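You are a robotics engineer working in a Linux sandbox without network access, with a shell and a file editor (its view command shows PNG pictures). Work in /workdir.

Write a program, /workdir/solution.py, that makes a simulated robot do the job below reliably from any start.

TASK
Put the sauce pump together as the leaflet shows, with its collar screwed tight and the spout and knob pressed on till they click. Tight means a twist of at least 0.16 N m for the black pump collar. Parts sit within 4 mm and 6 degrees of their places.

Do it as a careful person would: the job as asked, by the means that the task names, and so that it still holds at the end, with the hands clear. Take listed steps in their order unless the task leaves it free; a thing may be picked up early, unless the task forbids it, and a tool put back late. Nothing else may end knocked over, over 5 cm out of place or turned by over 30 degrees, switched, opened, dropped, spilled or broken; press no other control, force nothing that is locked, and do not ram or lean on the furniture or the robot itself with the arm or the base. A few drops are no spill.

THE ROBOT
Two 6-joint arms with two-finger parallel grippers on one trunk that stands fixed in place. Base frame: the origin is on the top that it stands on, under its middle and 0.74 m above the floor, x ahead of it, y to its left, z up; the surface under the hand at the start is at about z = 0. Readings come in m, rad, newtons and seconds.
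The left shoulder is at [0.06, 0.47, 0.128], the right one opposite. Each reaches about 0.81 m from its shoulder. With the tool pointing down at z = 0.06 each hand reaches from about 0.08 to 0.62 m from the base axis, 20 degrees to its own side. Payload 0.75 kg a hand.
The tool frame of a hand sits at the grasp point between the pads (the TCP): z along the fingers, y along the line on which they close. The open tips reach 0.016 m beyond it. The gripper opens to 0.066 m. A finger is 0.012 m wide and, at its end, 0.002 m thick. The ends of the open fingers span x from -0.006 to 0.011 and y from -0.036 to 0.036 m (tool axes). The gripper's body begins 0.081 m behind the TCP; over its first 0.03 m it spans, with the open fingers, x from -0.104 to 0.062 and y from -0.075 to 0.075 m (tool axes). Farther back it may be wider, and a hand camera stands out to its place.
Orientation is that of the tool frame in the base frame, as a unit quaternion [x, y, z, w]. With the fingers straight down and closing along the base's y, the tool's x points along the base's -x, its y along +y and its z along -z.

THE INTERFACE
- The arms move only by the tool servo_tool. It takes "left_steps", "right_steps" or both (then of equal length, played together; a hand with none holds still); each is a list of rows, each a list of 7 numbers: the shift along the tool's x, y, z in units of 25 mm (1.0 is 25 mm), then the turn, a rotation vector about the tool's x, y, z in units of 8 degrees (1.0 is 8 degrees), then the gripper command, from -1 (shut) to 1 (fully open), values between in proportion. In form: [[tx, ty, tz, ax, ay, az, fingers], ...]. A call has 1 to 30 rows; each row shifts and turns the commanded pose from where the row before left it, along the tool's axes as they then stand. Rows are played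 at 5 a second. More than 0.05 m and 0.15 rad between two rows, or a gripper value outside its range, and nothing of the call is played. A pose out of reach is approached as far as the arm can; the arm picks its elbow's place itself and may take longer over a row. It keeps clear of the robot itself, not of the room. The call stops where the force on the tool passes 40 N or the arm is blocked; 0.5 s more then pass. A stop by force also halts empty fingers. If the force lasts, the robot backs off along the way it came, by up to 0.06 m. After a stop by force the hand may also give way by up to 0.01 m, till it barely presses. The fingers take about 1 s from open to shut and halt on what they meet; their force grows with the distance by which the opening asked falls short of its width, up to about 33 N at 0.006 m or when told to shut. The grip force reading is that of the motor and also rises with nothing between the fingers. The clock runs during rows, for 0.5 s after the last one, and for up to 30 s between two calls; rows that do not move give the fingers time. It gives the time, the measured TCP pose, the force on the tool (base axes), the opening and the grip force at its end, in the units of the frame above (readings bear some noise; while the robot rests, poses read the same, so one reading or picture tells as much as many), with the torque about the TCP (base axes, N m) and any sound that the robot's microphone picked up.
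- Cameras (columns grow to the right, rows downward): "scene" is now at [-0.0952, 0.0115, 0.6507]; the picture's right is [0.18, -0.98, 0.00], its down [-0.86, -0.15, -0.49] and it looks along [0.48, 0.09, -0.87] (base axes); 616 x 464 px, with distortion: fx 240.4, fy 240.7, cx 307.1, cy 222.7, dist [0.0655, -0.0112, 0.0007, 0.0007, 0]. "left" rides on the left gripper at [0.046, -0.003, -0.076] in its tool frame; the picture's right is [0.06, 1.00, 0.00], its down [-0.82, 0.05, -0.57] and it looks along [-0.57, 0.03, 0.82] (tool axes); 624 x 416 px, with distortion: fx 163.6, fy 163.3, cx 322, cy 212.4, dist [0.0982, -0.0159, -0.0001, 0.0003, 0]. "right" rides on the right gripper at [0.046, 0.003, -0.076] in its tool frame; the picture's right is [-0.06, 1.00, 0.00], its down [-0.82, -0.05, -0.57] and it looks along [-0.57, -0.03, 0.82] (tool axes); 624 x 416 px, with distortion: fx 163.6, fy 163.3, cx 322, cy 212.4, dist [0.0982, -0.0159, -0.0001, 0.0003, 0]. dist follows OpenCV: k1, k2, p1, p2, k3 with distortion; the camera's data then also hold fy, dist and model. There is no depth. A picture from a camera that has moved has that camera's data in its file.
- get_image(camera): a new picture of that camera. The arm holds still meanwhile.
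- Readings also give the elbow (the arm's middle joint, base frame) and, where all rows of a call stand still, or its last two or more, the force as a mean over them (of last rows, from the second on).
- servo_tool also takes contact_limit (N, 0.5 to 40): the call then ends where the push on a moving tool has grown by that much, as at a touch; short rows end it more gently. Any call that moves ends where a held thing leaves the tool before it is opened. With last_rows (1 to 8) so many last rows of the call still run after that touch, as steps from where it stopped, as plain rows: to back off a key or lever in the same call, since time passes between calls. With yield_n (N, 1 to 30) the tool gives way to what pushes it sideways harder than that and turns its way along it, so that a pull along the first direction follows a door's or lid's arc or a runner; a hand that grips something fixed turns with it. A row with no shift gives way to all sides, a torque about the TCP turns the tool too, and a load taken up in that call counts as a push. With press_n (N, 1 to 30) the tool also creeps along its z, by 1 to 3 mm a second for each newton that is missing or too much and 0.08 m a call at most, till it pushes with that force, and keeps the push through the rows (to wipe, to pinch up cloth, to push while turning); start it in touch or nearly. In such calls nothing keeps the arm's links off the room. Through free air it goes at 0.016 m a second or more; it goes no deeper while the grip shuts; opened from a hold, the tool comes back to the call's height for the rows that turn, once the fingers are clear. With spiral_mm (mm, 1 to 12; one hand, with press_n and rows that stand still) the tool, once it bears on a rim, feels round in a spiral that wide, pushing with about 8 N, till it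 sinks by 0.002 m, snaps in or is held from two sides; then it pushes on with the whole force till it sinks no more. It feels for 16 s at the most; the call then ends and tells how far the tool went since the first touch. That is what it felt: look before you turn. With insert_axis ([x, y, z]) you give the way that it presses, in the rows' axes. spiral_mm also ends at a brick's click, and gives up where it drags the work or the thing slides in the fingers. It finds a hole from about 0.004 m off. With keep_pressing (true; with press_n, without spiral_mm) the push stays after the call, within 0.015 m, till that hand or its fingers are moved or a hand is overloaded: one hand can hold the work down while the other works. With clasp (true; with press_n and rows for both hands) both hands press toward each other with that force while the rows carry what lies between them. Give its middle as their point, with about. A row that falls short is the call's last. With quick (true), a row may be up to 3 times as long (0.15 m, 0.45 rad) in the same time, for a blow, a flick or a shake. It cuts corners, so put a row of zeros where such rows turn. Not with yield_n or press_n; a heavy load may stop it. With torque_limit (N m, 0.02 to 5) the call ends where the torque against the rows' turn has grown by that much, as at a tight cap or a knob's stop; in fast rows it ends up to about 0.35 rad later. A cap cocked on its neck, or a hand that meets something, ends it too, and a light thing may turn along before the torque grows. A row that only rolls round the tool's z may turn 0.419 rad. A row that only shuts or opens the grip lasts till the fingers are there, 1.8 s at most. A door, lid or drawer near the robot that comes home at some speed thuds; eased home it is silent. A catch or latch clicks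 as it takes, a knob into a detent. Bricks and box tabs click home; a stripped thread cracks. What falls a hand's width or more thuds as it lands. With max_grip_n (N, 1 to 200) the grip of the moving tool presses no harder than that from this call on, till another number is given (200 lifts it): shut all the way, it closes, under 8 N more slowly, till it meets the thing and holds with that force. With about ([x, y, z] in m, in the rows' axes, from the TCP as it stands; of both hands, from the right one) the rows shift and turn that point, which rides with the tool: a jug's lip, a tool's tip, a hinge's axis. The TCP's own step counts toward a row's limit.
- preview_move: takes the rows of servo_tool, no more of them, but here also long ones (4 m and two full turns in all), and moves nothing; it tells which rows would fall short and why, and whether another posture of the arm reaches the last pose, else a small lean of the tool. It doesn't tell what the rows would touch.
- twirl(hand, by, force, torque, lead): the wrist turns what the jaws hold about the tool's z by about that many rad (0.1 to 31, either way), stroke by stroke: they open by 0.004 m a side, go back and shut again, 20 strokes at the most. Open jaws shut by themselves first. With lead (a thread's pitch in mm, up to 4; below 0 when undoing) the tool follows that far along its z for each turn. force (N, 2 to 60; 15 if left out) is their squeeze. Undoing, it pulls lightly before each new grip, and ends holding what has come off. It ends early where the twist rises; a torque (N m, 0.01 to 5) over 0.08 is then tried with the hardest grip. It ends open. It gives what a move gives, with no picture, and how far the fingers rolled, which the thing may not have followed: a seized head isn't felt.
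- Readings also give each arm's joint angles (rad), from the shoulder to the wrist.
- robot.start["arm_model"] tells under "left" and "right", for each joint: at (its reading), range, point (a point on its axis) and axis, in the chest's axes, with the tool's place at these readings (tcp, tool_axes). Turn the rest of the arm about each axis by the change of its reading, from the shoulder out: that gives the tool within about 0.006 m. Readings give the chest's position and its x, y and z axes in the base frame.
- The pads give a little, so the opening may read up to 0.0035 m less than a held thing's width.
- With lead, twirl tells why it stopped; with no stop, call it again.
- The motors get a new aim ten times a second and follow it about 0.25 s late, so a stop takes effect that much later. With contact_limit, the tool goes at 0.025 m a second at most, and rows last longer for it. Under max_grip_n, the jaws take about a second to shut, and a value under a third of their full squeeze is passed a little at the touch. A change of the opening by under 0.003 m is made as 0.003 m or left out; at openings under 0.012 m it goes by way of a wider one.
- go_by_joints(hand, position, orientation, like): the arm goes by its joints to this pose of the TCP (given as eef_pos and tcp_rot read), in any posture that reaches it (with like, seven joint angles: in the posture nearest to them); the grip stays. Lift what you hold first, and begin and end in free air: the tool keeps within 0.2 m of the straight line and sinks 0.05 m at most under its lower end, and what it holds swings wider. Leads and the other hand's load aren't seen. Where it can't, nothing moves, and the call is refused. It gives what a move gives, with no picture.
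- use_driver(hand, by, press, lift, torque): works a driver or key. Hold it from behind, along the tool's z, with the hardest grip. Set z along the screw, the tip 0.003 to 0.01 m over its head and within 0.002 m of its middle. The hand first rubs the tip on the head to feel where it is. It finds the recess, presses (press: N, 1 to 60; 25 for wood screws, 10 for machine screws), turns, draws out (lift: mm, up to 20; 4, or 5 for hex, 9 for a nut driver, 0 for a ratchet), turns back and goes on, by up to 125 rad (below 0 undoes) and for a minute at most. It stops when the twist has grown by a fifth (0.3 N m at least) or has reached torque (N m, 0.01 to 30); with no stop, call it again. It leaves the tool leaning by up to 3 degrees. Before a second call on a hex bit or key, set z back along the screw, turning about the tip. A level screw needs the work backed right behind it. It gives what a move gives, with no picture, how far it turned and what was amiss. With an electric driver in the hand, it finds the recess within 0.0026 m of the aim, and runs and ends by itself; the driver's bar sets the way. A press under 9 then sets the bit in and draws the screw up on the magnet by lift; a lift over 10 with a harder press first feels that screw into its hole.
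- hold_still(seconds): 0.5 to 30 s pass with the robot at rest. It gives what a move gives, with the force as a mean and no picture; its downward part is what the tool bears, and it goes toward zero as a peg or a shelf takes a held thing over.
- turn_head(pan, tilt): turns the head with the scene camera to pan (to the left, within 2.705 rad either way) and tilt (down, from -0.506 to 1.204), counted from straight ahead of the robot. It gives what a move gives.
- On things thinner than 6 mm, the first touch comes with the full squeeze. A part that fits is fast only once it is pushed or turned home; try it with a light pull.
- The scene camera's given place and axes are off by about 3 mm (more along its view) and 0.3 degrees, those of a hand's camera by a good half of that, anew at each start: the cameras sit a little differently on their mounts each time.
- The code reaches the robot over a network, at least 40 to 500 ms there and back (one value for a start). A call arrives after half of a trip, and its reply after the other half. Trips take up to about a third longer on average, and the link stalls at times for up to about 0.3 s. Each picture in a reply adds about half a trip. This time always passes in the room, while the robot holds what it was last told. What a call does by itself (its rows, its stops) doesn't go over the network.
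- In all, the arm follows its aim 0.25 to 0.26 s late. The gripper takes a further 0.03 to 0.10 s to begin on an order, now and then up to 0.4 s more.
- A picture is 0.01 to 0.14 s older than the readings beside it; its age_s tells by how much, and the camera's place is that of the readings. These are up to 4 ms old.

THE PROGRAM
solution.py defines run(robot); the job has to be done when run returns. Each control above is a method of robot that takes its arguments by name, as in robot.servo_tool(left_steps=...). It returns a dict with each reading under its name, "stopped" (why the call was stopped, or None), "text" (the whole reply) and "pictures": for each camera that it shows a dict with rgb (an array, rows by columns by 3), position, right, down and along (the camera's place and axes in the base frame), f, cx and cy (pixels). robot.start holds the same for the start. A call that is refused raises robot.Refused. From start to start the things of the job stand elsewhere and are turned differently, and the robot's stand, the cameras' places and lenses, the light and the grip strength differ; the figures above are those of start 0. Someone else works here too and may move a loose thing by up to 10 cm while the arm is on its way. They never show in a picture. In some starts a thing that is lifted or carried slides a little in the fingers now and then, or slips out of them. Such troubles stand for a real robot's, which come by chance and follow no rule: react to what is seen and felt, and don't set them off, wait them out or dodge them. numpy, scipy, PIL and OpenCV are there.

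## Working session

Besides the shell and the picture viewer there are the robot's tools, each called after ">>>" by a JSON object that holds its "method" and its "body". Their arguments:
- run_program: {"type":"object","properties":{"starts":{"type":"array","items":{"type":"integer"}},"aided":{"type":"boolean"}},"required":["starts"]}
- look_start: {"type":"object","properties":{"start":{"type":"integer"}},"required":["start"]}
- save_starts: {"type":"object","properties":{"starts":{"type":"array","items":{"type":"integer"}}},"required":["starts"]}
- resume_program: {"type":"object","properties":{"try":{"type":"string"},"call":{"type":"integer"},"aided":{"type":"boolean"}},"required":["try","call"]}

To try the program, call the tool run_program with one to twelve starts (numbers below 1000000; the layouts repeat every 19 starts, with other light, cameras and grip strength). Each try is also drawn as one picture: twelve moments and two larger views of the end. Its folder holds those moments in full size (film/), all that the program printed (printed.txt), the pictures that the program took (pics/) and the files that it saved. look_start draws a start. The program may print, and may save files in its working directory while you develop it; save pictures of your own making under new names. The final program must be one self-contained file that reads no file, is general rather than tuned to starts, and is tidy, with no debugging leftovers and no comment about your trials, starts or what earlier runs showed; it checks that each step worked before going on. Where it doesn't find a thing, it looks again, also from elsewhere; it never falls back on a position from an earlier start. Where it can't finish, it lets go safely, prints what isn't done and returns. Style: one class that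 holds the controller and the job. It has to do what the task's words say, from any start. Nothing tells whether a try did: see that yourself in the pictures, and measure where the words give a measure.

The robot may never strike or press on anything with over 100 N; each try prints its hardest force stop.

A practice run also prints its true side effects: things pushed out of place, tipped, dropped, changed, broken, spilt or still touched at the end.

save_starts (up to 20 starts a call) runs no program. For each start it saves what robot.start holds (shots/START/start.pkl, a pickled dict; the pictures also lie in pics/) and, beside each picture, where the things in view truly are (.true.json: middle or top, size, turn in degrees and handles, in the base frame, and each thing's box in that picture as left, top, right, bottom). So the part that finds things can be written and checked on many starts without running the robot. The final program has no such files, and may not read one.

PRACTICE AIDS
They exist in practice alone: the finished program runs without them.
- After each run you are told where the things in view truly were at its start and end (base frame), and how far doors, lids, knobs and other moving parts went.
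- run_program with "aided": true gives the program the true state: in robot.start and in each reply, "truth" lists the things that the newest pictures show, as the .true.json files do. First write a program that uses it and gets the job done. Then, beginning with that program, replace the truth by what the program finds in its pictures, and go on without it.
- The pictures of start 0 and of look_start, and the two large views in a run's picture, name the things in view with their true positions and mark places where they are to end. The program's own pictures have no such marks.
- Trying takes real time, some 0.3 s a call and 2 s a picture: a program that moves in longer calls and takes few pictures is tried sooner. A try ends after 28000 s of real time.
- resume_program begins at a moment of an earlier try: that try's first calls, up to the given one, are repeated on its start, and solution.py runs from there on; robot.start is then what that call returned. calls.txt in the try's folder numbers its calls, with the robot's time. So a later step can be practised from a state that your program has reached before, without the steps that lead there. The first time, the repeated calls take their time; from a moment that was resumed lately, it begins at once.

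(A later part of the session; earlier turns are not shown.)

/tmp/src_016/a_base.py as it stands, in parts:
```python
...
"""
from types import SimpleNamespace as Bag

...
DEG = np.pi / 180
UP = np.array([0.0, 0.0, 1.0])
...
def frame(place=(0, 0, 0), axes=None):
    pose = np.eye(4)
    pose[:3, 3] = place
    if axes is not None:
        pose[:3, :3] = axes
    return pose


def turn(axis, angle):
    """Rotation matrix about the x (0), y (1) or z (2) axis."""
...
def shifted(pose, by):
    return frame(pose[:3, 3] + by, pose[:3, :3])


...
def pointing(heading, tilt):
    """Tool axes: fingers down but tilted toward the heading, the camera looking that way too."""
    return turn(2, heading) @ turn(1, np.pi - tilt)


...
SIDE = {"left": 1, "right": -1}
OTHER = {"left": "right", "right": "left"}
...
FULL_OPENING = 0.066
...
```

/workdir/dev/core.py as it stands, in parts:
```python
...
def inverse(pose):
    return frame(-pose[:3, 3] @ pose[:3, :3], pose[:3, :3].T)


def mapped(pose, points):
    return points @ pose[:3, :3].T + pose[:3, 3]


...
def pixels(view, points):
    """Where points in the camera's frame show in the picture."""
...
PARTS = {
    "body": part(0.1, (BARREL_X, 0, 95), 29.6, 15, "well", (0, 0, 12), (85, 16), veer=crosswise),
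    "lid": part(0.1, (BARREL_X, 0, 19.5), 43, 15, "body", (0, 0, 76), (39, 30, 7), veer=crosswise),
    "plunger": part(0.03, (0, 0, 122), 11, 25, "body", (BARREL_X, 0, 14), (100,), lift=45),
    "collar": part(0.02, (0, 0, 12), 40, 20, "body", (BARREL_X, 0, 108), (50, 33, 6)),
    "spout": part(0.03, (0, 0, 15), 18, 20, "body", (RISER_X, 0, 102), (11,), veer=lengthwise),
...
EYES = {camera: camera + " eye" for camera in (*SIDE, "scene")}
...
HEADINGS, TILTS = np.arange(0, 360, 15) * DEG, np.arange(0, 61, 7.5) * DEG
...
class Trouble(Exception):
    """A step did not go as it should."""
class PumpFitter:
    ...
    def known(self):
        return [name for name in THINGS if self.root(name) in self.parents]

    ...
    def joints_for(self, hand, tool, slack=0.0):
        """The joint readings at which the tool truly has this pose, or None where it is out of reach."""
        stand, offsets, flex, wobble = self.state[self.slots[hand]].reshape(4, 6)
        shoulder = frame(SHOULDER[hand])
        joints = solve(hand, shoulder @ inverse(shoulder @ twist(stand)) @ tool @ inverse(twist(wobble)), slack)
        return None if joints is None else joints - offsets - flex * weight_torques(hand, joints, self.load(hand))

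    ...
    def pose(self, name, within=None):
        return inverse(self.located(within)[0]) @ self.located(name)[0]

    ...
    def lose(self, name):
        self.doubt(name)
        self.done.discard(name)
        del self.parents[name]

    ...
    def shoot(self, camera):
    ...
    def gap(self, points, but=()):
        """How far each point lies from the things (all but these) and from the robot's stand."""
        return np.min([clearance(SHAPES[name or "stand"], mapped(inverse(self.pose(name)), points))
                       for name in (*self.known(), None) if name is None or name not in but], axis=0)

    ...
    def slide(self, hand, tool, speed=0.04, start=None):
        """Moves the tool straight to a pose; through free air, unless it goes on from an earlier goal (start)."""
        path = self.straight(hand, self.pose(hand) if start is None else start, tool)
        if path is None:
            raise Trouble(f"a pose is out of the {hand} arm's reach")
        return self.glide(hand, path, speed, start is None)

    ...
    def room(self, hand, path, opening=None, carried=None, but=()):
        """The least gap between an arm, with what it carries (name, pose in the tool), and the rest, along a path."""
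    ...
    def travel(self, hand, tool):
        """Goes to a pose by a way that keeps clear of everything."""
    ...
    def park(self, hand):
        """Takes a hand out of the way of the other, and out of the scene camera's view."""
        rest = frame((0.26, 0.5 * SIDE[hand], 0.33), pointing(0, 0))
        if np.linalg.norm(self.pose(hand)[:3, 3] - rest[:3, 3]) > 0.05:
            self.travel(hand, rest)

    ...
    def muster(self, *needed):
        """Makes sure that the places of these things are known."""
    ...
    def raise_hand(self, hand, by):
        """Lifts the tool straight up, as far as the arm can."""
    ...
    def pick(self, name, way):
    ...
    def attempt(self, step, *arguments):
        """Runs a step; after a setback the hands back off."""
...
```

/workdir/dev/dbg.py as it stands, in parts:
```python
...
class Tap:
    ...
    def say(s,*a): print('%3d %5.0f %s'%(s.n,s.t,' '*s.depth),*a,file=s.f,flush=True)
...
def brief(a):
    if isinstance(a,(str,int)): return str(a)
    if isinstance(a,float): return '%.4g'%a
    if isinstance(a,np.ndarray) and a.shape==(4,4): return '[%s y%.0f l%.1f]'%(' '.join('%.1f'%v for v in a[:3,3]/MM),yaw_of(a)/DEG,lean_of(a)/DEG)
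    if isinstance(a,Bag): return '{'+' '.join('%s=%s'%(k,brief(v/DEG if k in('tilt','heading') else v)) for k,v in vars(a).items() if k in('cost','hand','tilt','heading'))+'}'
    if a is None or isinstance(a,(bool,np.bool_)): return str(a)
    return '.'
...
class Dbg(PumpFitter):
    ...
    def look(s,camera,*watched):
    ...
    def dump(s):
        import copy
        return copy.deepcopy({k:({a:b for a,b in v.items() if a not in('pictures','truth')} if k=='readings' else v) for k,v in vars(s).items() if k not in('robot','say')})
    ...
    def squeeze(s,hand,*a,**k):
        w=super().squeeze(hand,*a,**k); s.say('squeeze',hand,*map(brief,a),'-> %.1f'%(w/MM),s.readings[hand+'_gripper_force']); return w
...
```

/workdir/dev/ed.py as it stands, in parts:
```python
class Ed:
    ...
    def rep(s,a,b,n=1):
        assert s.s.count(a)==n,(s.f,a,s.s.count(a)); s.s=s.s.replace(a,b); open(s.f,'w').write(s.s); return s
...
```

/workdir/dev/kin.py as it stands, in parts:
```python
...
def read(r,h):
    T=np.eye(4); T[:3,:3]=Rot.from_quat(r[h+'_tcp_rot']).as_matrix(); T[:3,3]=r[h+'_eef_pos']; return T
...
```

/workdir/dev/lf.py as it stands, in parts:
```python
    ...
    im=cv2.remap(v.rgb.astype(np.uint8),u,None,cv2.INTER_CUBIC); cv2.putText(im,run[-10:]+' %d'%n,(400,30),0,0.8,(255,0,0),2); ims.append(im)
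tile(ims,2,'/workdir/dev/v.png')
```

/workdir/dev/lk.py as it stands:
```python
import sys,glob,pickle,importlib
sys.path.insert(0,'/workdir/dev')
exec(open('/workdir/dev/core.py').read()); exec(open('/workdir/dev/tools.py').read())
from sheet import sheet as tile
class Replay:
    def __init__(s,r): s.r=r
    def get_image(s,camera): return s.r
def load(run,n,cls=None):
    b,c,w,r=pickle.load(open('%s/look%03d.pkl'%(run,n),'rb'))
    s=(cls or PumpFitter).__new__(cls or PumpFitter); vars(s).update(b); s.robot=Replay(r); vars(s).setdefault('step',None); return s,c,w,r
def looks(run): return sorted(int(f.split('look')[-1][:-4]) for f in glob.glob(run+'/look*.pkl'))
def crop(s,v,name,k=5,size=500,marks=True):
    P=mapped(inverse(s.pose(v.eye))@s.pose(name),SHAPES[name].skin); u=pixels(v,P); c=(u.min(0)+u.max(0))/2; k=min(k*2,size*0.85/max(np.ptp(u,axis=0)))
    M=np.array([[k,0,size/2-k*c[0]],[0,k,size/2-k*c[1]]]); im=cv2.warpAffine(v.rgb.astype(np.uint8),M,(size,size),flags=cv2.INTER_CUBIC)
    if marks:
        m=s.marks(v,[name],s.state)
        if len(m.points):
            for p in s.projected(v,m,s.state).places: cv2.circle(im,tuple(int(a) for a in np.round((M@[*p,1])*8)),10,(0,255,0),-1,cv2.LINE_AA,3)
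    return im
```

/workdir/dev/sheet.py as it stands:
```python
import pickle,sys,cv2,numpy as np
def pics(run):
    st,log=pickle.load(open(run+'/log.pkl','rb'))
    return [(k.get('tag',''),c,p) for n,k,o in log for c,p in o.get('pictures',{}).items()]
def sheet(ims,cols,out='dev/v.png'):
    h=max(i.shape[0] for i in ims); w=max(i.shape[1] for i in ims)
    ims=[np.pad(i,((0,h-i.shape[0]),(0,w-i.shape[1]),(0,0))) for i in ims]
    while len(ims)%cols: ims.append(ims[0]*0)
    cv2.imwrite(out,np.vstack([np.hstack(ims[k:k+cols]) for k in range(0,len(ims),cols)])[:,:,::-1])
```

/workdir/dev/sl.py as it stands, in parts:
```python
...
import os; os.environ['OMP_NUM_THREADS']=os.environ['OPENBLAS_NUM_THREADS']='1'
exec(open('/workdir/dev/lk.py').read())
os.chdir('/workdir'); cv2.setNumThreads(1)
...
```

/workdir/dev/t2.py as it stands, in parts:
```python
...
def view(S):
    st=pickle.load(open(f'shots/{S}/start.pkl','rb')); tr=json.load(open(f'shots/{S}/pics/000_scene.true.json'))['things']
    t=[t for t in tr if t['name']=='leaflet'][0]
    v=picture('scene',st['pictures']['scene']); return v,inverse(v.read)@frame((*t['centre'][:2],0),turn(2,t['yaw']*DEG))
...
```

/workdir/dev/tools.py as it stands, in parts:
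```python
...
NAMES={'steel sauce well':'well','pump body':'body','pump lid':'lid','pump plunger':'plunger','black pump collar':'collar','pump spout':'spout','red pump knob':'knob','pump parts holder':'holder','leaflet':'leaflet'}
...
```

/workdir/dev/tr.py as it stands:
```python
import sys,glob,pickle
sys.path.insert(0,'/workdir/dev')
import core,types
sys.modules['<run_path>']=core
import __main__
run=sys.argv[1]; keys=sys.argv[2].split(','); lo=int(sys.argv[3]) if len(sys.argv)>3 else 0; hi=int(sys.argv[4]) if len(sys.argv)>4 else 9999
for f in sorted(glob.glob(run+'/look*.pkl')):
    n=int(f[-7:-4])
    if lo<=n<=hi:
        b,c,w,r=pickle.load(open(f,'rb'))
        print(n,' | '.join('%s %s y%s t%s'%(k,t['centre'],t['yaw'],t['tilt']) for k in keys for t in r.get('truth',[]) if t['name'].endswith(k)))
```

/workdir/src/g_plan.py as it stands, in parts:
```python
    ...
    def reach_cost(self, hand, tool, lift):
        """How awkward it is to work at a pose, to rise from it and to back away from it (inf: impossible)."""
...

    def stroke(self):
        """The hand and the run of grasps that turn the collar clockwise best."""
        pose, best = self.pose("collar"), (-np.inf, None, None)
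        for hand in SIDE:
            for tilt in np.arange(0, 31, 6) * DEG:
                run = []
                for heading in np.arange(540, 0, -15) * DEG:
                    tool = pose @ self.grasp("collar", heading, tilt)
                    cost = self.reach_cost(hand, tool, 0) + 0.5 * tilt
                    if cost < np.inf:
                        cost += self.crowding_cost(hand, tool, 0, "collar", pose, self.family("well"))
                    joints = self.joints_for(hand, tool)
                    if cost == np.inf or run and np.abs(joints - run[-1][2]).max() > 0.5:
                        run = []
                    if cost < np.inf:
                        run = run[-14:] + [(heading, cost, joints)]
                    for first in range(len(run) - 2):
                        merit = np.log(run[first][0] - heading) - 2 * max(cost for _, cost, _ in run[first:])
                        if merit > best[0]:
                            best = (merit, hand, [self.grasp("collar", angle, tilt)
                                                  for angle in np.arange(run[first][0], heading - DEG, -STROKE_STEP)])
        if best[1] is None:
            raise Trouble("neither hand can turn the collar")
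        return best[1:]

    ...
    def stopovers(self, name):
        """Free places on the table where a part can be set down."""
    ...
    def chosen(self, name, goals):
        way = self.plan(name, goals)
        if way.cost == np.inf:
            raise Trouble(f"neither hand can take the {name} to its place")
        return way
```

```bash
cd /workdir && sed -n '/^124.*pick plunger/,/^19[5-9]/p' runs/022_start60/log.txt | grep -v "plan\|park\|goals" | sed 's/  */ /g' | cut -c1-180 | head -100; python3 dev/tr.py runs/022_start60 plunger,body 132 200
```

```text
124 210 pick plunger {cost=0.02684 hand=left tilt=30 heading=30}
124 210 approach left plunger [-2.8 -1.6 131.7 y30 l150.0]
124 210 travel left [288.0 -55.0 185.3 y-76 l150.1]
125 217 glide left z 186.6 err [-2.1 0.1 1. ] 0.3 F [ 2.3 -4.5 3.7] w 32.3 T 0.05
126 217 look left holder:0.90 leaflet:0.82 lid:0.90 plunger:0.88 spout:0.86 | err plunger(0.8 -0.1 -0.0 0.0 0.2) holder(0.6 -0.1 0.0 0.4 0.0)
126 217 on holder plunger [-30.2 -0.1 6.0 y0 l0.2]
127 220 glide left z 163.1 err [3.3 0.3 1.2] 0.3 F [-3.4 10.1 -0.3] w 32.3 T -0.01
128 220 look left holder:0.90 leaflet:0.87 plunger:0.88 spout:0.87 | err plunger(0.8 -0.1 -0.0 0.0 0.2) holder(0.6 -0.1 0.0 0.4 0.0)
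128 220 on holder plunger [-30.2 -0.1 6.0 y0 l0.2]
129 222 glide left z 142.4 err [-0.4 -0.9 -0.4] 0.2 F [-4.6 10.1 -0.9] w 32.3 T -0.00
130 224 glide left z 138.9 err [-0.5 0.3 1.3] 0.4 F [-3.4 8.5 -0.6] w 32.3 T -0.03
131 224 look left holder:0.90 leaflet:0.90 plunger:0.87 spout:0.86 | err plunger(0.8 -0.1 -0.0 0.0 0.2) holder(0.6 -0.1 0.0 0.5 0.0)
131 224 on holder plunger [-30.2 -0.1 6.0 y0 l0.2]
132 227 squeeze left 0 -> 10.9 32.9
132 227 raise_hand left 0.045
133 229 push left z 178.8 err [ 1. 1. -3.8] 0.6 F [ 1. -1.9 -5.4] w 10.9 T -0.01
134 229 look left holder:0.90 leaflet:0.87 plunger:0.85 spout:0.88 | err plunger(0.6 -0.0 0.5 0.0 -0.3)
134 229 in hand plunger grip pt [2.4 0.2 9.9] axis [-0.503 -0.004 -0.864] world [295.1 -82.8 47.5 y-106 l0.7]
134 229 deliver plunger .
134 229 lower plunger {cost=0.002544 hand=left}
134 229 travel left [275.3 95.1 277.7 y-68 l149.7]
135 235 glide left z 274.9 err [-2.4 -0.9 -2.7] 0.7 F [ 4.9 -6.3 3.2] w 10.9 T -0.02
136 235 look left holder:0.90 leaflet:0.89 body:0.87 lid:0.86 plunger:0.83 spout:0.88 | err body(0.2 0.1 -0.0 0.6 0.1) plunger(1.1 0.3 -0.1 0.0 -0.6)
136 235 on well body [0.1 0.7 12.0 y-180 l0.1]
136 235 in hand plunger grip pt [ 2.4 0.1 10. ] axis [-0.502 -0.004 -0.865] world [273.7 92.2 142.9 y-98 l0.4]
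137 235 look scene well:0.89 holder:0.88 leaflet:0.89 body:0.78 lid:0.87 plunger:0.85 collar:0.90 spout:0.86 knob:0.90 | err plunger(1.1 -0.7 -0.2 0.0 -0.7)
137 235 in hand plunger grip pt [2.5 0.1 9.9] axis [-0.501 -0.004 -0.866] world [273.7 92.1 142.8 y-98 l0.3]
138 239 glide left z 273.0 err [0. 0.3 0.2] 0.2 F [ 3.8 -7.5 2.2] w 10.9 T -0.06
139 240 push left z 271.8 err [0.9 0.8 3.1] 0.2 F [ 2.2 -4.5 3.8] w 10.9 T 0.03
140 242 push left z 266.7 err [1.3 0.9 2. ] 0.3 F [ 2.3 -3.9 3.5] w 10.9 T -0.01
141 242 look left holder:0.89 leaflet:0.86 body:0.87 lid:0.85 plunger:0.82 spout:0.88 | err body(0.2 0.1 -0.0 0.6 0.1) plunger(1.1 -0.4 0.0 0.0 -0.8)
141 242 on well body [0.1 0.8 12.0 y-180 l0.1]
141 242 in hand plunger grip pt [2.5 0.1 9.9] axis [-0.501 -0.003 -0.866] world [277.9 93.2 135.0 y-97 l0.2]
142 244 push left z 265.2 err [-0. -0.1 0.4] 0.4 F [ 1.5 -2.8 1.7] w 10.9 T -0.03
143 245 push left z 261.7 err [0.7 0.2 0.9] 0.3 F [ 2.3 -3.1 2.3] w 10.9 T 0.04
144 247 push left z 257.6 err [ 0.1 -0.1 0.8] 0.2 F [ 1.6 -2.5 2.5] w 10.9 T -0.03
145 248 push left z 253.4 err [ 0.3 -0. 0.7] 0.3 F [ 0.1 -2.9 3.2] w 10.9 T 0.02
146 250 push left z 246.3 err [ 0.3 -0.7 -2.4] 0.3 F [ 0.4 -0.2 3. ] w 10.9 T 0.01
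147 251 push left z 242.3 err [ 0.2 -0.3 -2.4] 0.3 F [ 4.5 -6.9 2.7] w 10.9 T 0.05
148 252 push left z 240.8 err [ 0.4 -0.1 0.1] 0.3 F [ 4.1 -6. 2.5] w 10.9 T 0.04
149 254 push left z 237.1 err [ 0.1 -0.2 0.4] 0.2 F [ 3.1 -5.7 2.4] w 10.9 T 0.04
150 255 push left z 232.3 err [ 0.2 0.2 -0.4] 0.3 F [ 4. -5.8 2.3] w 10.9 T -0.01
151 257 push left z 229.6 err [-0.7 -0.8 0.9] 0.4 F [ 1.2 -2. 2.3] w 10.9 T 0.01
152 258 push left z 223.7 err [-0.9 0.2 -1.1] 0.5 F [ 0. -1.3 2.8] w 10.9 T -0.05
153 259 push left z 221.2 err [0.8 0. 0.5] 0.3 F [ 1.2 -0.2 2.6] w 10.9 T 0.02
154 261 push left z 216.5 err [ 1. 0.5 -0.2] 0.2 F [ 0.9 -0.2 2.1] w 10.9 T 0.04
155 262 push left z 213.9 err [ 0.3 -0.5 1.2] 0.3 F [1.2 0. 3.2] w 10.9 T 0.00
156 264 push left z 209.4 err [-1. -0.6 0.7] 0.1 F [-0.1 -0.5 2.7] w 10.9 T -0.05
157 265 push left z 204.8 err [-1. -0. 0.] 0.2 F [-0.1 -0.7 2.6] w 10.9 T -0.09
158 266 push left z 201.9 err [-0.4 -0.7 1.2] 0.2 F [0.6 0.1 3. ] w 10.9 T 0.03
159 268 push left z 196.9 err [0. 0.3 0.3] 0.1 F [-0.5 -0.3 2.7] w 10.9 T 0.04
160 269 push left z 193.0 err [0.1 0.4 0.4] 0.1 F [-0.2 -0.7 2.9] w 10.9 T -0.02
161 271 push left z 188.6 err [ 0.7 0.4 -0.1] 0.3 F [ 0.3 -0.9 2. ] w 10.9 T -0.02
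162 272 push left z 185.8 err [0.1 0.2 1.1] 0.4 F [ 0.7 -1.3 3.1] w 10.9 T -0.05
163 274 push left z 181.2 err [0.6 0.3 0.5] 0.3 F [ 0.8 -0.9 3.2] w 10.9 T -0.01
164 275 push left z 176.7 err [1. 0.2 0. ] 0.4 F [0.9 0. 2.8] w 10.9 T 0.01
165 276 push left z 172.3 err [ 0.5 -0.3 -0.4] 0.2 F [ 0.1 -0.8 3.9] w 10.9 T -0.05
166 278 push left z 168.6 err [ 0.4 0.4 -0.1] 0.1 F [ 0.8 -1.8 3.2] w 10.9 T 0.03
167 279 push left z 164.9 err [0.2 0.2 0.2] 0.2 F [ 0.9 -1. 3. ] w 10.9 T -0.03
168 280 push left z 161.2 err [-0.2 0.3 0.4] 0.6 F [ 0.7 -0.7 3.2] w 10.9 T -0.08
169 282 push left z 160.9 err [ 1.2 -0.4 4.2] 0.8 F [0.3 1. 9.9] w 10.9 T 0.04
170 282 look left well:0.85 leaflet:0.90 body:0.87 lid:0.86 plunger:0.89 | err plunger(1.8 -2.0 2.7 0.0 6.3)
170 282 in hand plunger grip pt [ 6.3 -0.4 8.8] axis [-0.414 -0.013 -0.91 ] world [282.1 82.9 29.1 y-97 l6.3]
170 282 sits plunger {cost=0.002544 hand=left}
170 282 = sits False 0.0s
171 284 push left z 161.2 err [ 0.7 -0.6 3.1] 0.5 F [-2.2 3.7 -2.8] w 10.9 T 0.03
171 284 stir left [275.5 94.9 158.2 y-69 l149.8] [281.9 84.0 29.1 y-97 l6.1] 0.0034 0
172 285 push left z 161.2 err [ 1.2 -0.5 3.1] 0.4 F [ 1.3 0. -2.5] w 10.9 T 0.04
173 286 push left z 161.2 err [-0.2 -1. 3. ] 0.5 F [0.1 0.1 0. ] w 10.9 T -0.07
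174 288 push left z 161.4 err [ 1.9 -0.9 3.3] 0.5 F [ 2.1 -1. 1.4] w 10.9 T 0.04
175 290 push left z 161.3 err [-1. -1.5 3.1] 0.6 F [ 3.5 -7.6 2.5] w 10.9 T -0.09
176 292 push left z 161.2 err [ 2.8 -0.4 3. ] 0.5 F [-1.3 4. 1. ] w 10.9 T -0.04
177 295 push left z 161.4 err [-1.6 -1.3 3.1] 0.6 F [ 3.3 -5.1 2.3] w 10.9 T -0.05
178 296 push left z 161.3 err [ 1.1 -1.1 3.2] 0.5 F [ 5.6 -8.5 1.3] w 10.9 T 0.04
179 299 push left z 161.3 err [0.9 0.7 4.5] 0.5 F [-3.6 9.8 2.7] w 10.9 T 0.03
180 299 look left well:0.88 leaflet:0.89 body:0.86 lid:0.86 plunger:0.82 knob:0.87 | err plunger(-0.9 1.8 3.1 0.0 -0.4)
180 299 in hand plunger grip pt [ 6.5 -0.4 8.7] axis [-0.443 -0.012 -0.896] world [276.3 96.1 29.1 y-98 l1.6]
180 299 sits plunger {cost=0.002544 hand=left}
180 299 = sits False 0.0s
181 301 push left z 172.0 err [-0.3 0.6 -0.7] 0.6 F [-0.1 -0.4 -5.1] w 10.9 T -0.06
182 303 push left z 168.0 err [ 0. 0.4 -0.8] 0.4 F [-2.1 4.5 0.6] w 10.9 T -0.08
183 303 look left well:0.88 holder:0.79 leaflet:0.90 body:0.86 lid:0.88 plunger:0.87 knob:0.86 | err body(-0.3 -0.2 -0.2 0.5 0.2) plunger(-0.6 2.0 2.4 0.0 -0.3)
183 303 on well body [-1.1 1.6 11.8 y-180 l0.2]
183 303 in hand plunger grip pt [ 6.5 -0.4 8.8] axis [-0.464 -0.012 -0.886] world [275.0 95.4 35.4 y-98 l1.7]
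184 305 push left z 167.4 err [ 0.3 1.1 -1.5] 0.6 F [ 4.3 -6. 0.1] w 10.9 T -0.00
185 306 push left z 167.4 err [ 0.3 1.2 -1.5] 0.3 F [ 4.2 -5.5 -0.3] w 10.9 T -0.07
186 308 push left z 167.6 err [ 0.3 1.2 -1.3] 0.3 F [ 1.1 0.5 -5.1] w 10.9 T 0.01
187 309 push left z 169.4 err [0.7 0.4 0.4] 0.2 F [ 3.6 -2.4 -2.7] w 10.9 T -0.03
188 310 push left z 167.4 err [ 0.8 -0.4 2.4] 0.4 F [1. 3.4 5.3] w 10.9 T -0.04
189 312 push left z 163.3 err [ 0.5 -0. 2.3] 0.4 F [0.1 1.5 4.8] w 10.9 T -0.07
190 313 push left z 161.6 err [ 0.7 -0.2 4.6] 0.3 F [-0.8 5.8 10.1] w 10.9 T -0.14
191 314 push left z 161.9 err [ 1.3 -0.8 8.8] 0.8 F [-1.1 7. 14.6] w 10.9 T -0.12
192 314 look left well:0.86 leaflet:0.90 body:0.83 lid:0.87 plunger:0.84 | err plunger(-0.6 1.1 2.2 0.0 -2.8)
192 314 in hand plunger grip pt [ 7. -0.4 8.3] axis [-0.475 -0.013 -0.88 ] world [277.1 91.9 29.2 y-98 l0.2]
192 314 sits plunger {cost=0.002544 hand=left}
192 314 = sits False 0.0s
193 317 push left z 161.5 err [0.4 0.1 2.7] 0.3 F [-0.1 -0.2 -5.1] w 10.9 T 0.00
193 317 stir left [277.8 90.9 158.8 y-71 l152.3] [276.3 94.4 28.9 y-97 l0.7] 0.0042 0
194 318 push left z 161.6 err [0.6 0.4 2.8] 0.4 F [ 0.5 0.8 -3.6] w 10.9 T -0.07
195 319 push left z 161.4 err [-0.7 -0.2 2.5] 0.4 F [-1.8 3.7 0.4] w 10.9 T -0.14
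134 plunger [0.297, -0.088, 0.119] y-106.0 t1 | body [0.283, 0.057, 0.069] y-83.0 t0
136 plunger [0.275, 0.087, 0.215] y-98.0 t1 | body [0.283, 0.057, 0.069] y-83.0 t0
137 plunger [0.275, 0.088, 0.215] y-98.0 t1 | body [0.283, 0.057, 0.069] y-83.0 t0
141 plunger [0.279, 0.089, 0.207] y-97.0 t1 | body [0.283, 0.057, 0.069] y-83.0 t0
170 plunger [0.279, 0.087, 0.098] y-101.0 t0 | body [0.283, 0.057, 0.069] y-83.0 t0
180 plunger [0.28, 0.087, 0.098] y-102.0 t2 | body [0.283, 0.056, 0.069] y-83.0 t0
183 plunger [0.279, 0.086, 0.105] y-102.0 t2 | body [0.283, 0.056, 0.069] y-83.0 t0
192 plunger [0.28, 0.085, 0.099] y-102.0 t3 | body [0.284, 0.055, 0.07] y-83.0 t1
```

```bash
cd /workdir && cp -r src /tmp/src_022 && python3 - <<'E'
exec(open('dev/ed.py').read())
Ed('src/g_plan.py').rep('''    def stroke(self):''','''    def vantage(self, place, views):
        """A hand and a pose from which its camera sees a place from above, and otherwise than in these views."""
        eyes = np.array([self.pose(view.eye)[:3, 3] - place for view in views])
        eyes /= np.linalg.norm(eyes, axis=1)[:, None]
        options = []
        for hand, heading, tilt, distance in product(SIDE, HEADINGS, (-0.4, -0.2, 0), (0.17, 0.24, 0.33)):
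            ray = pointing(heading, tilt) @ turn(1, -42 * DEG) @ UP
            tool = frame(place - distance * ray, pointing(heading, tilt)) @ frame(-self.anchors[EYES[hand]][:3, 3])
            options.append((self.reach_cost(hand, tool, 0) + 6 * distance + 2 * max((eyes @ -ray).max(), 0.7), hand, tool))
        for cost, hand, tool in sorted(options, key=lambda option: option[0]):
            line = np.linspace(place, (tool @ self.anchors[EYES[hand]])[:3, 3], 40)[6:]
            if cost < np.inf and self.gap(line).min() > 0 and self.room(hand, [self.joints_for(hand, tool)])[0] > 0.025:
                return hand, tool
        raise Trouble("neither hand can look there")

    def stroke(self):''')
Ed('src/a_base.py').rep('from types import','from itertools import product\nfrom types import')
E
cat > dev/x4.py <<'E'

def run(robot):
    """practice only: drops every part on purpose and photographs the results"""
    s=Dbg(robot); rng=np.random.default_rng(int(abs(robot.start['right_eef_pos'][0])*1e6)+int(robot.start['pictures']['scene']['rgb'].sum())); s.attempt(s.survey); used=[]
    for name in rng.permutation(list(PARTS)):
        name=str(name)
        try:
            s.muster(name); way=s.chosen(name,s.stopovers(name)); s.pick(name,way); hand=way.hand
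            spots=np.mgrid[0.14:0.46:0.02,-0.34:0.35:0.02,:1].reshape(3,-1).T
            g=s.gap(spots+.02*UP,[name])
            for u in used: g=np.minimum(g,np.linalg.norm(spots-u,axis=1)-.05)
            for _ in range(200):
                k=rng.choice(np.argsort(-g)[:120]); h=rng.uniform(.05,.17); lean=rng.choice([0,0,30,55])*DEG*(name!='lid')
                P=frame(spots[k]+h*UP,turn(2,rng.uniform(0,7))@turn(0,lean)@turn(2,rng.uniform(0,7))); tool=P@s.pose(hand,name)
                j=s.joints_for(hand,tool)
                if j is not None and s.reach_cost(hand,tool,.04)<.6 and s.room(hand,[j],None,(name,s.pose(name,hand)))[0]>.02: break
            s.travel(hand,tool); s.lose(name); s.grips[hand]=FULL_OPENING
            s.slide(hand,shifted(tool,[rng.normal(0,.015),rng.normal(0,.015),.03]),.08); s.squeeze(hand,FULL_OPENING); used.append(spots[k])
            s.say('DROP',name,brief(P),[(t['centre'],t['tilt']) for t in s.robot.last['truth'] if NAMES.get(t['name'])==name])
            s.merits[name]=1; s.raise_hand(hand,.05)
        except Exception as e: s.say(traceback.format_exc()); s.attempt(s.back_off)
    for hand in SIDE: s.attempt(s.park,hand)
    scene=s.look('scene'); truth={NAMES.get(t['name']):t for t in s.robot.last['truth']}; sets={'scene':s.robot.n}
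    for name in PARTS:
        if name in truth and name not in s.known():
            views=[scene]; sets[name]=[]
            for k,off in enumerate((.05,.05,.01)):
                try:
                    place=np.array(truth[name]['centre'])+[rng.normal(0,off),rng.normal(0,off),0]
                    hand,tool=s.vantage(place,views); tool=shifted(tool,max(0,.135-tool[2,3])*UP); s.park(OTHER[hand]); s.travel(hand,tool); v=s.look(hand); sets[name].append(s.robot.n)
                    s.parents['k%d'%k]=None; s.anchors['k%d'%k]=s.pose(v.eye); s.slots['k%d'%k]=slice(0,6); views.append(Bag(eye='k%d'%k))
                except Exception as e: s.say(traceback.format_exc())
    json.dump(sets,open('sets.json','w')); print([(n,t['tilt'],t['centre'][2]) for n,t in truth.items() if n in PARTS])
E
dev/build.sh dev/tools.py dev/dbg.py dev/x4.py
```

```text
(no output)
```

>>> {"method": "run_program", "body": {"starts": [1,2,3], "aided": true}}

```text
start 1: the program ran to its end; ended at 376 s after 165 calls; force stops 0; side effects: none; picture: runs/023_start1/film.png
truly, at the start (base frame, m): steel sauce well middle [0.204, -0.043, 0.048], turned 78.0 degrees; pump body middle [0.44, 0.164, 0.057], turned 164.0 degrees; pump lid middle [0.176, 0.174, 0.012], turned 158.0 degrees; pump plunger middle [0.478, -0.255, 0.078], turned -111.0 degrees; black pump collar middle [0.226, -0.184, 0.01], turned -142.0 degrees; pump spout middle [0.447, -0.337, 0.05], turned -111.0 degrees; red pump knob middle [0.325, -0.012, 0.014], turned 33.0 degrees; pump parts holder middle [0.467, -0.283, 0.026], turned -111.0 degrees; leaflet middle [0.625, 0.028, 0.133], turned -90.0 degrees
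truly, at the end (base frame, m): steel sauce well middle [0.204, -0.043, 0.048], turned 78.0 degrees; pump body middle [0.344, 0.407, 0.017], turned 174.0 degrees; pump lid middle [0.254, 0.141, 0.012], turned -104.0 degrees; pump plunger middle [0.329, -0.12, 0.011], turned -91.0 degrees; black pump collar middle [0.328, -0.286, 0.01], turned 125.0 degrees; pump spout middle [0.19, -0.277, 0.007], turned -179.0 degrees; red pump knob middle [0.28, -0.361, 0.016], turned 117.0 degrees; pump parts holder middle [0.467, -0.284, 0.026], turned -111.0 degrees; leaflet middle [0.625, 0.028, 0.133], turned -90.0 degrees
[('body', 92, 0.017), ('lid', 0, 0.012), ('plunger', 88, 0.011), ('collar', 0, 0.01), ('spout', 90, 0.007), ('knob', 59, 0.016)]

start 2: the program ran to its end; ended at 432 s after 154 calls; force stops 0; side effects: sp collar on the floor; picture: runs/023_start2/film.png
truly, at the start (base frame, m): steel sauce well middle [0.362, 0.013, 0.048], turned -162.0 degrees; pump body middle [0.381, 0.271, 0.057], turned -13.0 degrees; pump lid middle [0.126, 0.048, 0.012], turned 92.0 degrees; pump plunger middle [0.379, -0.189, 0.078], turned -116.0 degrees; black pump collar middle [0.213, -0.196, 0.01], turned 39.0 degrees; pump spout middle [0.34, -0.268, 0.05], turned -116.0 degrees; red pump knob middle [0.127, -0.121, 0.014], turned 91.0 degrees; pump parts holder middle [0.365, -0.216, 0.026], turned -116.0 degrees; leaflet middle [0.588, -0.015, 0.133], turned -95.0 degrees
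truly, at the end (base frame, m): steel sauce well middle [0.362, 0.013, 0.048], turned -162.0 degrees; pump body middle [0.448, 0.311, 0.017], turned 177.0 degrees; pump lid middle [0.141, 0.122, 0.012], turned -66.0 degrees; pump plunger middle [0.262, -0.095, 0.011], turned -75.0 degrees; pump spout middle [0.243, 0.009, 0.007], turned -33.0 degrees; red pump knob middle [0.041, -0.073, 0.014], turned 95.0 degrees; pump parts holder middle [0.366, -0.217, 0.026], turned -116.0 degrees
[('body', 92, 0.017), ('lid', 0, 0.012), ('plunger', 88, 0.011), ('spout', 90, 0.007), ('knob', 0, 0.014)]

start 3: the program ran to its end; ended at 391 s after 168 calls; force stops 0; side effects: none; picture: runs/023_start3/film.png
truly, at the start (base frame, m): steel sauce well middle [0.284, 0.057, 0.048], turned -83.0 degrees; pump body middle [0.404, 0.372, 0.057], turned -62.0 degrees; pump lid middle [0.208, 0.291, 0.012], turned -151.0 degrees; pump plunger middle [0.297, -0.089, 0.078], turned -106.0 degrees; black pump collar middle [0.175, 0.162, 0.01], turned -103.0 degrees; pump spout middle [0.274, -0.173, 0.05], turned -106.0 degrees; red pump knob middle [0.099, 0.052, 0.014], turned 150.0 degrees; pump parts holder middle [0.289, -0.118, 0.026], turned -106.0 degrees; leaflet middle [0.542, 0.061, 0.133], turned -84.0 degrees
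truly, at the end (base frame, m): steel sauce well middle [0.284, 0.057, 0.048], turned -83.0 degrees; pump body middle [0.315, 0.333, 0.024], turned -45.0 degrees; pump lid middle [0.299, 0.274, 0.012], turned 143.0 degrees; pump plunger middle [0.31, -0.33, 0.014], turned 107.0 degrees; black pump collar middle [0.183, 0.163, 0.01], turned -157.0 degrees; pump spout middle [0.33, -0.288, 0.008], turned -96.0 degrees; red pump knob middle [0.311, -0.038, 0.016], turned 114.0 degrees; pump parts holder middle [0.289, -0.118, 0.026], turned -106.0 degrees; leaflet middle [0.542, 0.061, 0.133], turned -84.0 degrees
[('body', 83, 0.024), ('lid', 0, 0.012), ('plunger', 86, 0.014), ('collar', 0, 0.01), ('spout', 93, 0.008), ('knob', 61, 0.016)]
```

>>> {"method": "run_program", "body": {"starts": [4,5,6,7,8,10,11,13], "aided": true}}

```text
start 4: the program ran to its end; ended at 306 s after 121 calls; force stops 0; side effects: none; picture: runs/024_start4/film.png
truly, at the start (base frame, m): steel sauce well middle [0.158, -0.041, 0.048], turned 77.0 degrees; pump body middle [0.293, 0.139, 0.057], turned 66.0 degrees; pump lid middle [0.142, 0.186, 0.012], turned 110.0 degrees; pump plunger middle [0.361, -0.214, 0.078], turned -106.0 degrees; black pump collar middle [0.139, -0.315, 0.01], turned -157.0 degrees; pump spout middle [0.338, -0.298, 0.05], turned -106.0 degrees; red pump knob middle [0.292, -0.115, 0.014], turned -113.0 degrees; pump parts holder middle [0.353, -0.243, 0.026], turned -106.0 degrees; leaflet middle [0.534, 0.006, 0.133], turned -89.0 degrees
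truly, at the end (base frame, m): 
[]

start 5: the program ran to its end; ended at 360 s after 158 calls; force stops 0; side effects: none; picture: runs/024_start5/film.png
truly, at the start (base frame, m): steel sauce well middle [0.171, 0.046, 0.048], turned 171.0 degrees; pump body middle [0.317, 0.197, 0.057], turned -95.0 degrees; pump lid middle [0.052, 0.288, 0.012], turned -21.0 degrees; pump plunger middle [0.292, -0.205, 0.078], turned -66.0 degrees; black pump collar middle [0.084, -0.199, 0.01], turned 17.0 degrees; pump spout middle [0.327, -0.285, 0.05], turned -66.0 degrees; red pump knob middle [0.167, -0.326, 0.014], turned 2.0 degrees; leaflet middle [0.481, 0.003, 0.133], turned -88.0 degrees; pump parts holder middle [0.304, -0.232, 0.026], turned -66.0 degrees
truly, at the end (base frame, m): steel sauce well middle [0.171, 0.046, 0.048], turned 171.0 degrees; pump body middle [0.277, 0.204, 0.065], turned 143.0 degrees; pump lid middle [0.175, 0.243, 0.012], turned 23.0 degrees; pump plunger middle [0.202, -0.123, 0.072], turned -148.0 degrees; black pump collar middle [0.252, -0.269, 0.01], turned 63.0 degrees; pump spout middle [0.29, -0.132, 0.007], turned -13.0 degrees; red pump knob middle [0.422, -0.349, 0.016], turned 38.0 degrees; pump parts holder middle [0.302, -0.233, 0.026], turned -67.0 degrees; leaflet middle [0.482, 0.003, 0.133], turned -87.0 degrees
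[('body', 9, 0.065), ('lid', 0, 0.012), ('plunger', 0, 0.072), ('collar', 180, 0.01), ('spout', 90, 0.007), ('knob', 59, 0.016)]

start 6: the program ran to its end; ended at 267 s after 123 calls; force stops 0; side effects: none; picture: runs/024_start6/film.png
truly, at the start (base frame, m): steel sauce well middle [0.338, 0.099, 0.048], turned 171.0 degrees; pump body middle [0.147, 0.246, 0.057], turned -114.0 degrees; pump lid middle [0.175, -0.125, 0.012], turned -102.0 degrees; pump plunger middle [0.388, -0.046, 0.078], turned -85.0 degrees; black pump collar middle [0.334, -0.218, 0.01], turned -145.0 degrees; pump spout middle [0.395, -0.133, 0.05], turned -85.0 degrees; red pump knob middle [0.297, -0.022, 0.014], turned 169.0 degrees; pump parts holder middle [0.39, -0.076, 0.026], turned -85.0 degrees; leaflet middle [0.584, -0.01, 0.133], turned -80.0 degrees
truly, at the end (base frame, m): 
[]

start 7: the program ran to its end; ended at 285 s after 131 calls; force stops 0; side effects: none; picture: runs/024_start7/film.png
truly, at the start (base frame, m): steel sauce well middle [0.385, -0.052, 0.048], turned -90.0 degrees; pump body middle [0.372, 0.228, 0.057], turned 61.0 degrees; pump lid middle [0.199, 0.21, 0.012], turned 129.0 degrees; pump plunger middle [0.424, -0.227, 0.078], turned -68.0 degrees; black pump collar middle [0.208, -0.185, 0.01], turned 14.0 degrees; pump spout middle [0.456, -0.308, 0.05], turned -68.0 degrees; red pump knob middle [0.249, -0.103, 0.014], turned -169.0 degrees; pump parts holder middle [0.435, -0.255, 0.026], turned -68.0 degrees; leaflet middle [0.605, 0.025, 0.133], turned -90.0 degrees
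truly, at the end (base frame, m): 
[]

start 8: the program ran to its end; ended at 259 s after 123 calls; force stops 0; side effects: none; picture: runs/024_start8/film.png
truly, at the start (base frame, m): steel sauce well middle [0.214, -0.018, 0.048], turned 41.0 degrees; pump body middle [0.413, 0.071, 0.057], turned -82.0 degrees; pump lid middle [0.176, 0.15, 0.012], turned -6.0 degrees; pump plunger middle [0.426, -0.099, 0.078], turned -107.0 degrees; black pump collar middle [0.405, -0.364, 0.01], turned 154.0 degrees; pump spout middle [0.4, -0.182, 0.05], turned -107.0 degrees; red pump knob middle [0.15, -0.249, 0.014], turned -78.0 degrees; pump parts holder middle [0.417, -0.127, 0.026], turned -107.0 degrees; leaflet middle [0.603, -0.061, 0.133], turned -86.0 degrees
truly, at the end (base frame, m): 
[]

start 10: the program ran to its end; ended at 395 s after 148 calls; force stops 0; side effects: sp knob on the floor; picture: runs/024_start10/film.png
truly, at the start (base frame, m): steel sauce well middle [0.434, 0.018, 0.048], turned -151.0 degrees; pump body middle [0.25, 0.077, 0.057], turned 55.0 degrees; pump lid middle [0.404, 0.236, 0.012], turned -14.0 degrees; pump plunger middle [0.436, -0.138, 0.078], turned -69.0 degrees; black pump collar middle [0.297, -0.022, 0.01], turned -122.0 degrees; pump spout middle [0.468, -0.219, 0.05], turned -69.0 degrees; red pump knob middle [0.414, -0.32, 0.014], turned 160.0 degrees; pump parts holder middle [0.447, -0.166, 0.026], turned -69.0 degrees; leaflet middle [0.647, 0.057, 0.133], turned -88.0 degrees
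truly, at the end (base frame, m): steel sauce well middle [0.434, 0.018, 0.048], turned -151.0 degrees; pump body middle [0.136, 0.097, 0.017], turned -160.0 degrees; pump lid middle [0.398, 0.218, 0.012], turned 7.0 degrees; pump plunger middle [0.338, -0.225, 0.011], turned -21.0 degrees; black pump collar middle [0.258, 0.057, 0.01], turned -123.0 degrees; pump spout middle [0.133, 0.032, 0.023], turned 179.0 degrees; pump parts holder middle [0.446, -0.166, 0.026], turned -69.0 degrees; leaflet middle [0.647, 0.057, 0.133], turned -88.0 degrees
[('body', 92, 0.017), ('lid', 0, 0.012), ('plunger', 88, 0.011), ('collar', 0, 0.01), ('spout', 89, 0.023)]

start 11: the program ran to its end; ended at 311 s after 128 calls; force stops 0; side effects: sp collar on the floor; picture: runs/024_start11/film.png
truly, at the start (base frame, m): steel sauce well middle [0.389, 0.021, 0.048], turned -30.0 degrees; pump body middle [0.463, 0.317, 0.057], turned 174.0 degrees; pump lid middle [0.244, 0.268, 0.012], turned -41.0 degrees; pump plunger middle [0.36, -0.169, 0.078], turned -96.0 degrees; black pump collar middle [0.431, 0.232, 0.01], turned 140.0 degrees; pump spout middle [0.351, -0.255, 0.05], turned -96.0 degrees; red pump knob middle [0.241, -0.116, 0.014], turned -59.0 degrees; pump parts holder middle [0.357, -0.198, 0.026], turned -96.0 degrees; leaflet middle [0.65, 0.064, 0.133], turned -93.0 degrees
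truly, at the end (base frame, m): 
[]

start 13: the program ran to its end; ended at 391 s after 174 calls; force stops 0; side effects: sp body was dropped, not set down; sp plunger was dropped, not set down; picture: runs/024_start13/film.png
truly, at the start (base frame, m): steel sauce well middle [0.208, 0.078, 0.048], turned -17.0 degrees; pump body middle [0.363, 0.017, 0.057], turned -89.0 degrees; pump lid middle [0.327, 0.342, 0.012], turned -101.0 degrees; pump plunger middle [0.487, -0.132, 0.078], turned -87.0 degrees; black pump collar middle [0.339, -0.24, 0.01], turned 165.0 degrees; pump spout middle [0.492, -0.22, 0.05], turned -87.0 degrees; red pump knob middle [0.167, -0.188, 0.014], turned 48.0 degrees; end fork middle [0.23, -0.938, 0.016], turned -90.0 degrees; leaflet middle [0.59, 0.192, 0.133], turned -89.0 degrees; end fork middle [0.23, -1.043, 0.016], turned 90.0 degrees; pump parts holder middle [0.489, -0.162, 0.026], turned -87.0 degrees
truly, at the end (base frame, m): steel sauce well middle [0.208, 0.078, 0.048], turned -17.0 degrees; pump body middle [0.118, 0.302, 0.017], turned -144.0 degrees; pump lid middle [0.268, 0.316, 0.03], turned 173.0 degrees; pump plunger middle [0.347, -0.367, 0.011], turned -119.0 degrees; black pump collar middle [0.445, -0.285, 0.01], turned -4.0 degrees; pump spout middle [0.186, -0.094, 0.007], turned -50.0 degrees; red pump knob middle [0.219, -0.038, 0.02], turned -84.0 degrees; pump parts holder middle [0.488, -0.163, 0.026], turned -87.0 degrees
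[('body', 92, 0.017), ('lid', 15, 0.03), ('plunger', 88, 0.011), ('collar', 0, 0.01), ('spout', 90, 0.007), ('knob', 98, 0.02)]
```

```bash
cd /workdir && grep -h "DROP\|Error\|Trouble(" runs/02[34]_start*/log.txt | grep -v "!!" | sed 's/  */ /g' | cut -d' ' -f4- | sort | cut -c1-120
cat > dev/dv.py <<'E'
"""dv.py NAME [view index]: crops of dropped parts"""
import sys; sys.path.insert(0,'/workdir/dev')
exec(open('/workdir/dev/lk.py').read())
name=sys.argv[1]; ims=[]
for run in sorted(glob.glob('/workdir/runs/02[34]_start*')):
    sets=json.load(open(run+'/sets.json'))
    for n in [sets.get(name,[])[k] for k in map(int,sys.argv[2:] or [-1]) if len(sets.get(name,[]))==3]:
        s,c,w,r=load(run,n); v=s.shoot(c); t=[t for t in r['truth'] if NAMES.get(t['name'])==name][0]
        loc=mapped(inverse(s.pose(v.eye)),np.array(t['centre'])); u=pixels(v,loc); half=max(t['size'])*.7*v.focal[0]/loc[2]+4
        k=150/half; M=np.array([[k,0,150-k*u[0]],[0,k,150-k*u[1]]]); im=cv2.warpAffine(v.rgb.astype(np.uint8),M,(300,300),flags=cv2.INTER_CUBIC)
        cv2.putText(im,'%s t%d'%(run.split('start')[1],t['tilt']),(5,20),0,.6,(255,255,0),2); ims.append(im)
tile(ims,5,'/workdir/dev/v.png')
E
python3 dev/dv.py collar 1 2; cp dev/v.png dev/v1.png; python3 dev/dv.py plunger; cp dev/v.png dev/v2.png;  python3 dev/dv.py spout; cp dev/v.png dev/v3.png; python3 dev/dv.py knob; cp dev/v.png dev/v4.png; python3 dev/dv.py body
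```

```text
DROP body [180.0 -60.0 125.3 y-131 l0.0] []
DROP body [180.0 120.0 96.1 y-142 l55.0] [([0.136, 0.097, 0.017], 92)]
DROP body [280.0 280.0 138.3 y147 l30.0] []
DROP body [360.0 240.0 154.4 y-20 l0.0] [([0.328, 0.242, 0.057], 0)]
DROP body [380.0 320.0 165.8 y-147 l30.0] []
DROP body [440.0 300.0 142.2 y-138 l55.0] [([0.448, 0.311, 0.017], 92)]
DROP collar [160.0 -120.0 128.7 y179 l55.0] []
DROP collar [160.0 280.0 65.0 y60 l30.0] [([0.704, 1.544, -0.726], 169)]
DROP collar [200.0 -220.0 65.3 y-28 l0.0] [([0.252, -0.269, 0.01], 180)]
DROP collar [240.0 -300.0 155.2 y58 l0.0] [([-1.116, -0.969, -0.719], 36)]
DROP collar [320.0 -280.0 65.1 y-120 l0.0] [([0.328, -0.286, 0.01], 0)]
DROP collar [440.0 -280.0 152.2 y167 l30.0] []
DROP collar [440.0 -300.0 87.4 y163 l55.0] [([0.445, -0.285, 0.01], 0)]
DROP collar [440.0 -340.0 71.5 y55 l0.0] []
DROP knob [180.0 -160.0 163.6 y27 l0.0] [([-0.32, 0.283, -0.72], 98)]
DROP knob [240.0 -180.0 136.7 y30 l0.0] [([0.466, 0.073, 0.014], 180)]
DROP knob [280.0 0.0 65.2 y56 l0.0] []
DROP knob [360.0 -340.0 51.1 y78 l0.0] []
DROP knob [380.0 220.0 148.2 y108 l0.0] []
DROP knob [400.0 0.0 123.3 y84 l30.0] [([0.311, -0.038, 0.016], 61)]
DROP knob [420.0 220.0 151.3 y98 l55.0] [([0.219, -0.038, 0.02], 98)]
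DROP lid [140.0 120.0 116.0 y-63 l0.0] [([0.141, 0.122, 0.012], 0)]
DROP lid [180.0 120.0 92.1 y-104 l0.0] [([0.186, 0.122, 0.012], 0)]
DROP lid [180.0 240.0 67.4 y22 l0.0] [([0.175, 0.243, 0.012], 0)]
DROP lid [200.0 160.0 135.3 y63 l0.0] []
DROP lid [200.0 180.0 110.3 y139 l0.0] []
DROP lid [260.0 140.0 124.5 y-104 l0.0] [([0.254, 0.141, 0.012], 0)]
DROP lid [300.0 280.0 140.3 y142 l0.0] [([0.299, 0.275, 0.012], 0)]
DROP lid [300.0 300.0 157.4 y-57 l0.0] []
DROP lid [400.0 220.0 87.1 y7 l0.0] [([0.398, 0.218, 0.012], 0)]
DROP plunger [180.0 -120.0 66.1 y-134 l0.0] [([0.262, -0.095, 0.011], 88)]
DROP plunger [200.0 -120.0 152.3 y-142 l0.0] [([0.202, -0.123, 0.072], 0)]
DROP plunger [260.0 -320.0 141.3 y-148 l0.0] [([0.347, -0.367, 0.011], 88)]
DROP plunger [300.0 -140.0 128.5 y-120 l0.0] []
DROP plunger [340.0 -320.0 158.0 y-145 l0.0] [([0.338, -0.225, 0.011], 88)]
DROP plunger [400.0 -100.0 129.3 y-37 l0.0] [([0.329, -0.12, 0.011], 88)]
DROP plunger [440.0 140.0 101.9 y-175 l55.0] []
DROP spout [160.0 -60.0 57.6 y-59 l0.0] [([0.187, -0.094, 0.007], 90)]
DROP spout [180.0 -200.0 103.1 y-128 l0.0] [([0.19, -0.277, 0.007], 90)]
DROP spout [240.0 -180.0 99.0 y-123 l0.0] [([0.212, -0.215, 0.007], 90)]
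DROP spout [260.0 -120.0 157.1 y8 l30.0] []
DROP spout [300.0 -260.0 169.8 y-173 l30.0] [([0.293, -0.296, 0.013], 177)]
DROP spout [320.0 0.0 98.8 y-15 l30.0] [([0.29, -0.132, 0.007], 90)]
body [160.0 220.0 84.1 y-151 l0.0] [([0.118, 0.302, 0.017], 92)]
body [200.0 20.0 69.4 y-171 l0.0] []
body [300.0 140.0 92.0 y164 l30.0] [([0.277, 0.204, 0.065], 9)]
body [320.0 320.0 58.7 y159 l0.0] [([0.344, 0.407, 0.017], 92)]
collar [200.0 180.0 161.9 y31 l55.0] [([0.183, 0.163, 0.01], 0)]
collar [200.0 200.0 129.9 y89 l55.0] [([0.218, 0.276, 0.021], 90)]
knob [160.0 20.0 105.0 y-135 l30.0] []
knob [220.0 -320.0 136.8 y-159 l30.0] [([0.28, -0.361, 0.016], 59)]
knob [420.0 -320.0 90.2 y51 l0.0] [([0.422, -0.349, 0.016], 59)]
lid [260.0 320.0 112.3 y176 l0.0] [([0.268, 0.316, 0.03], 15)]
lid [440.0 340.0 146.4 y28 l0.0] []
plunger [140.0 -260.0 96.9 y-44 l0.0] []
plunger [180.0 -280.0 110.5 y152 l0.0] [([0.31, -0.33, 0.014], 86)]
plunger [180.0 -280.0 95.3 y-3 l30.0] []
plunger [320.0 -100.0 70.8 y-132 l30.0] []
spout [140.0 -300.0 60.7 y125 l0.0] []
spout [220.0 -220.0 126.8 y-3 l30.0] []
spout [220.0 20.0 135.8 y-100 l30.0] [([0.243, 0.009, 0.007], 90)]
spout [260.0 -60.0 148.7 y-5 l30.0] [([0.133, 0.032, 0.023], 89)]
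spout [280.0 -340.0 161.3 y-76 l55.0] []
{name} has slipped out of the fingers")
{name} is not where it was expected")
{name} is not where it was expected")
```

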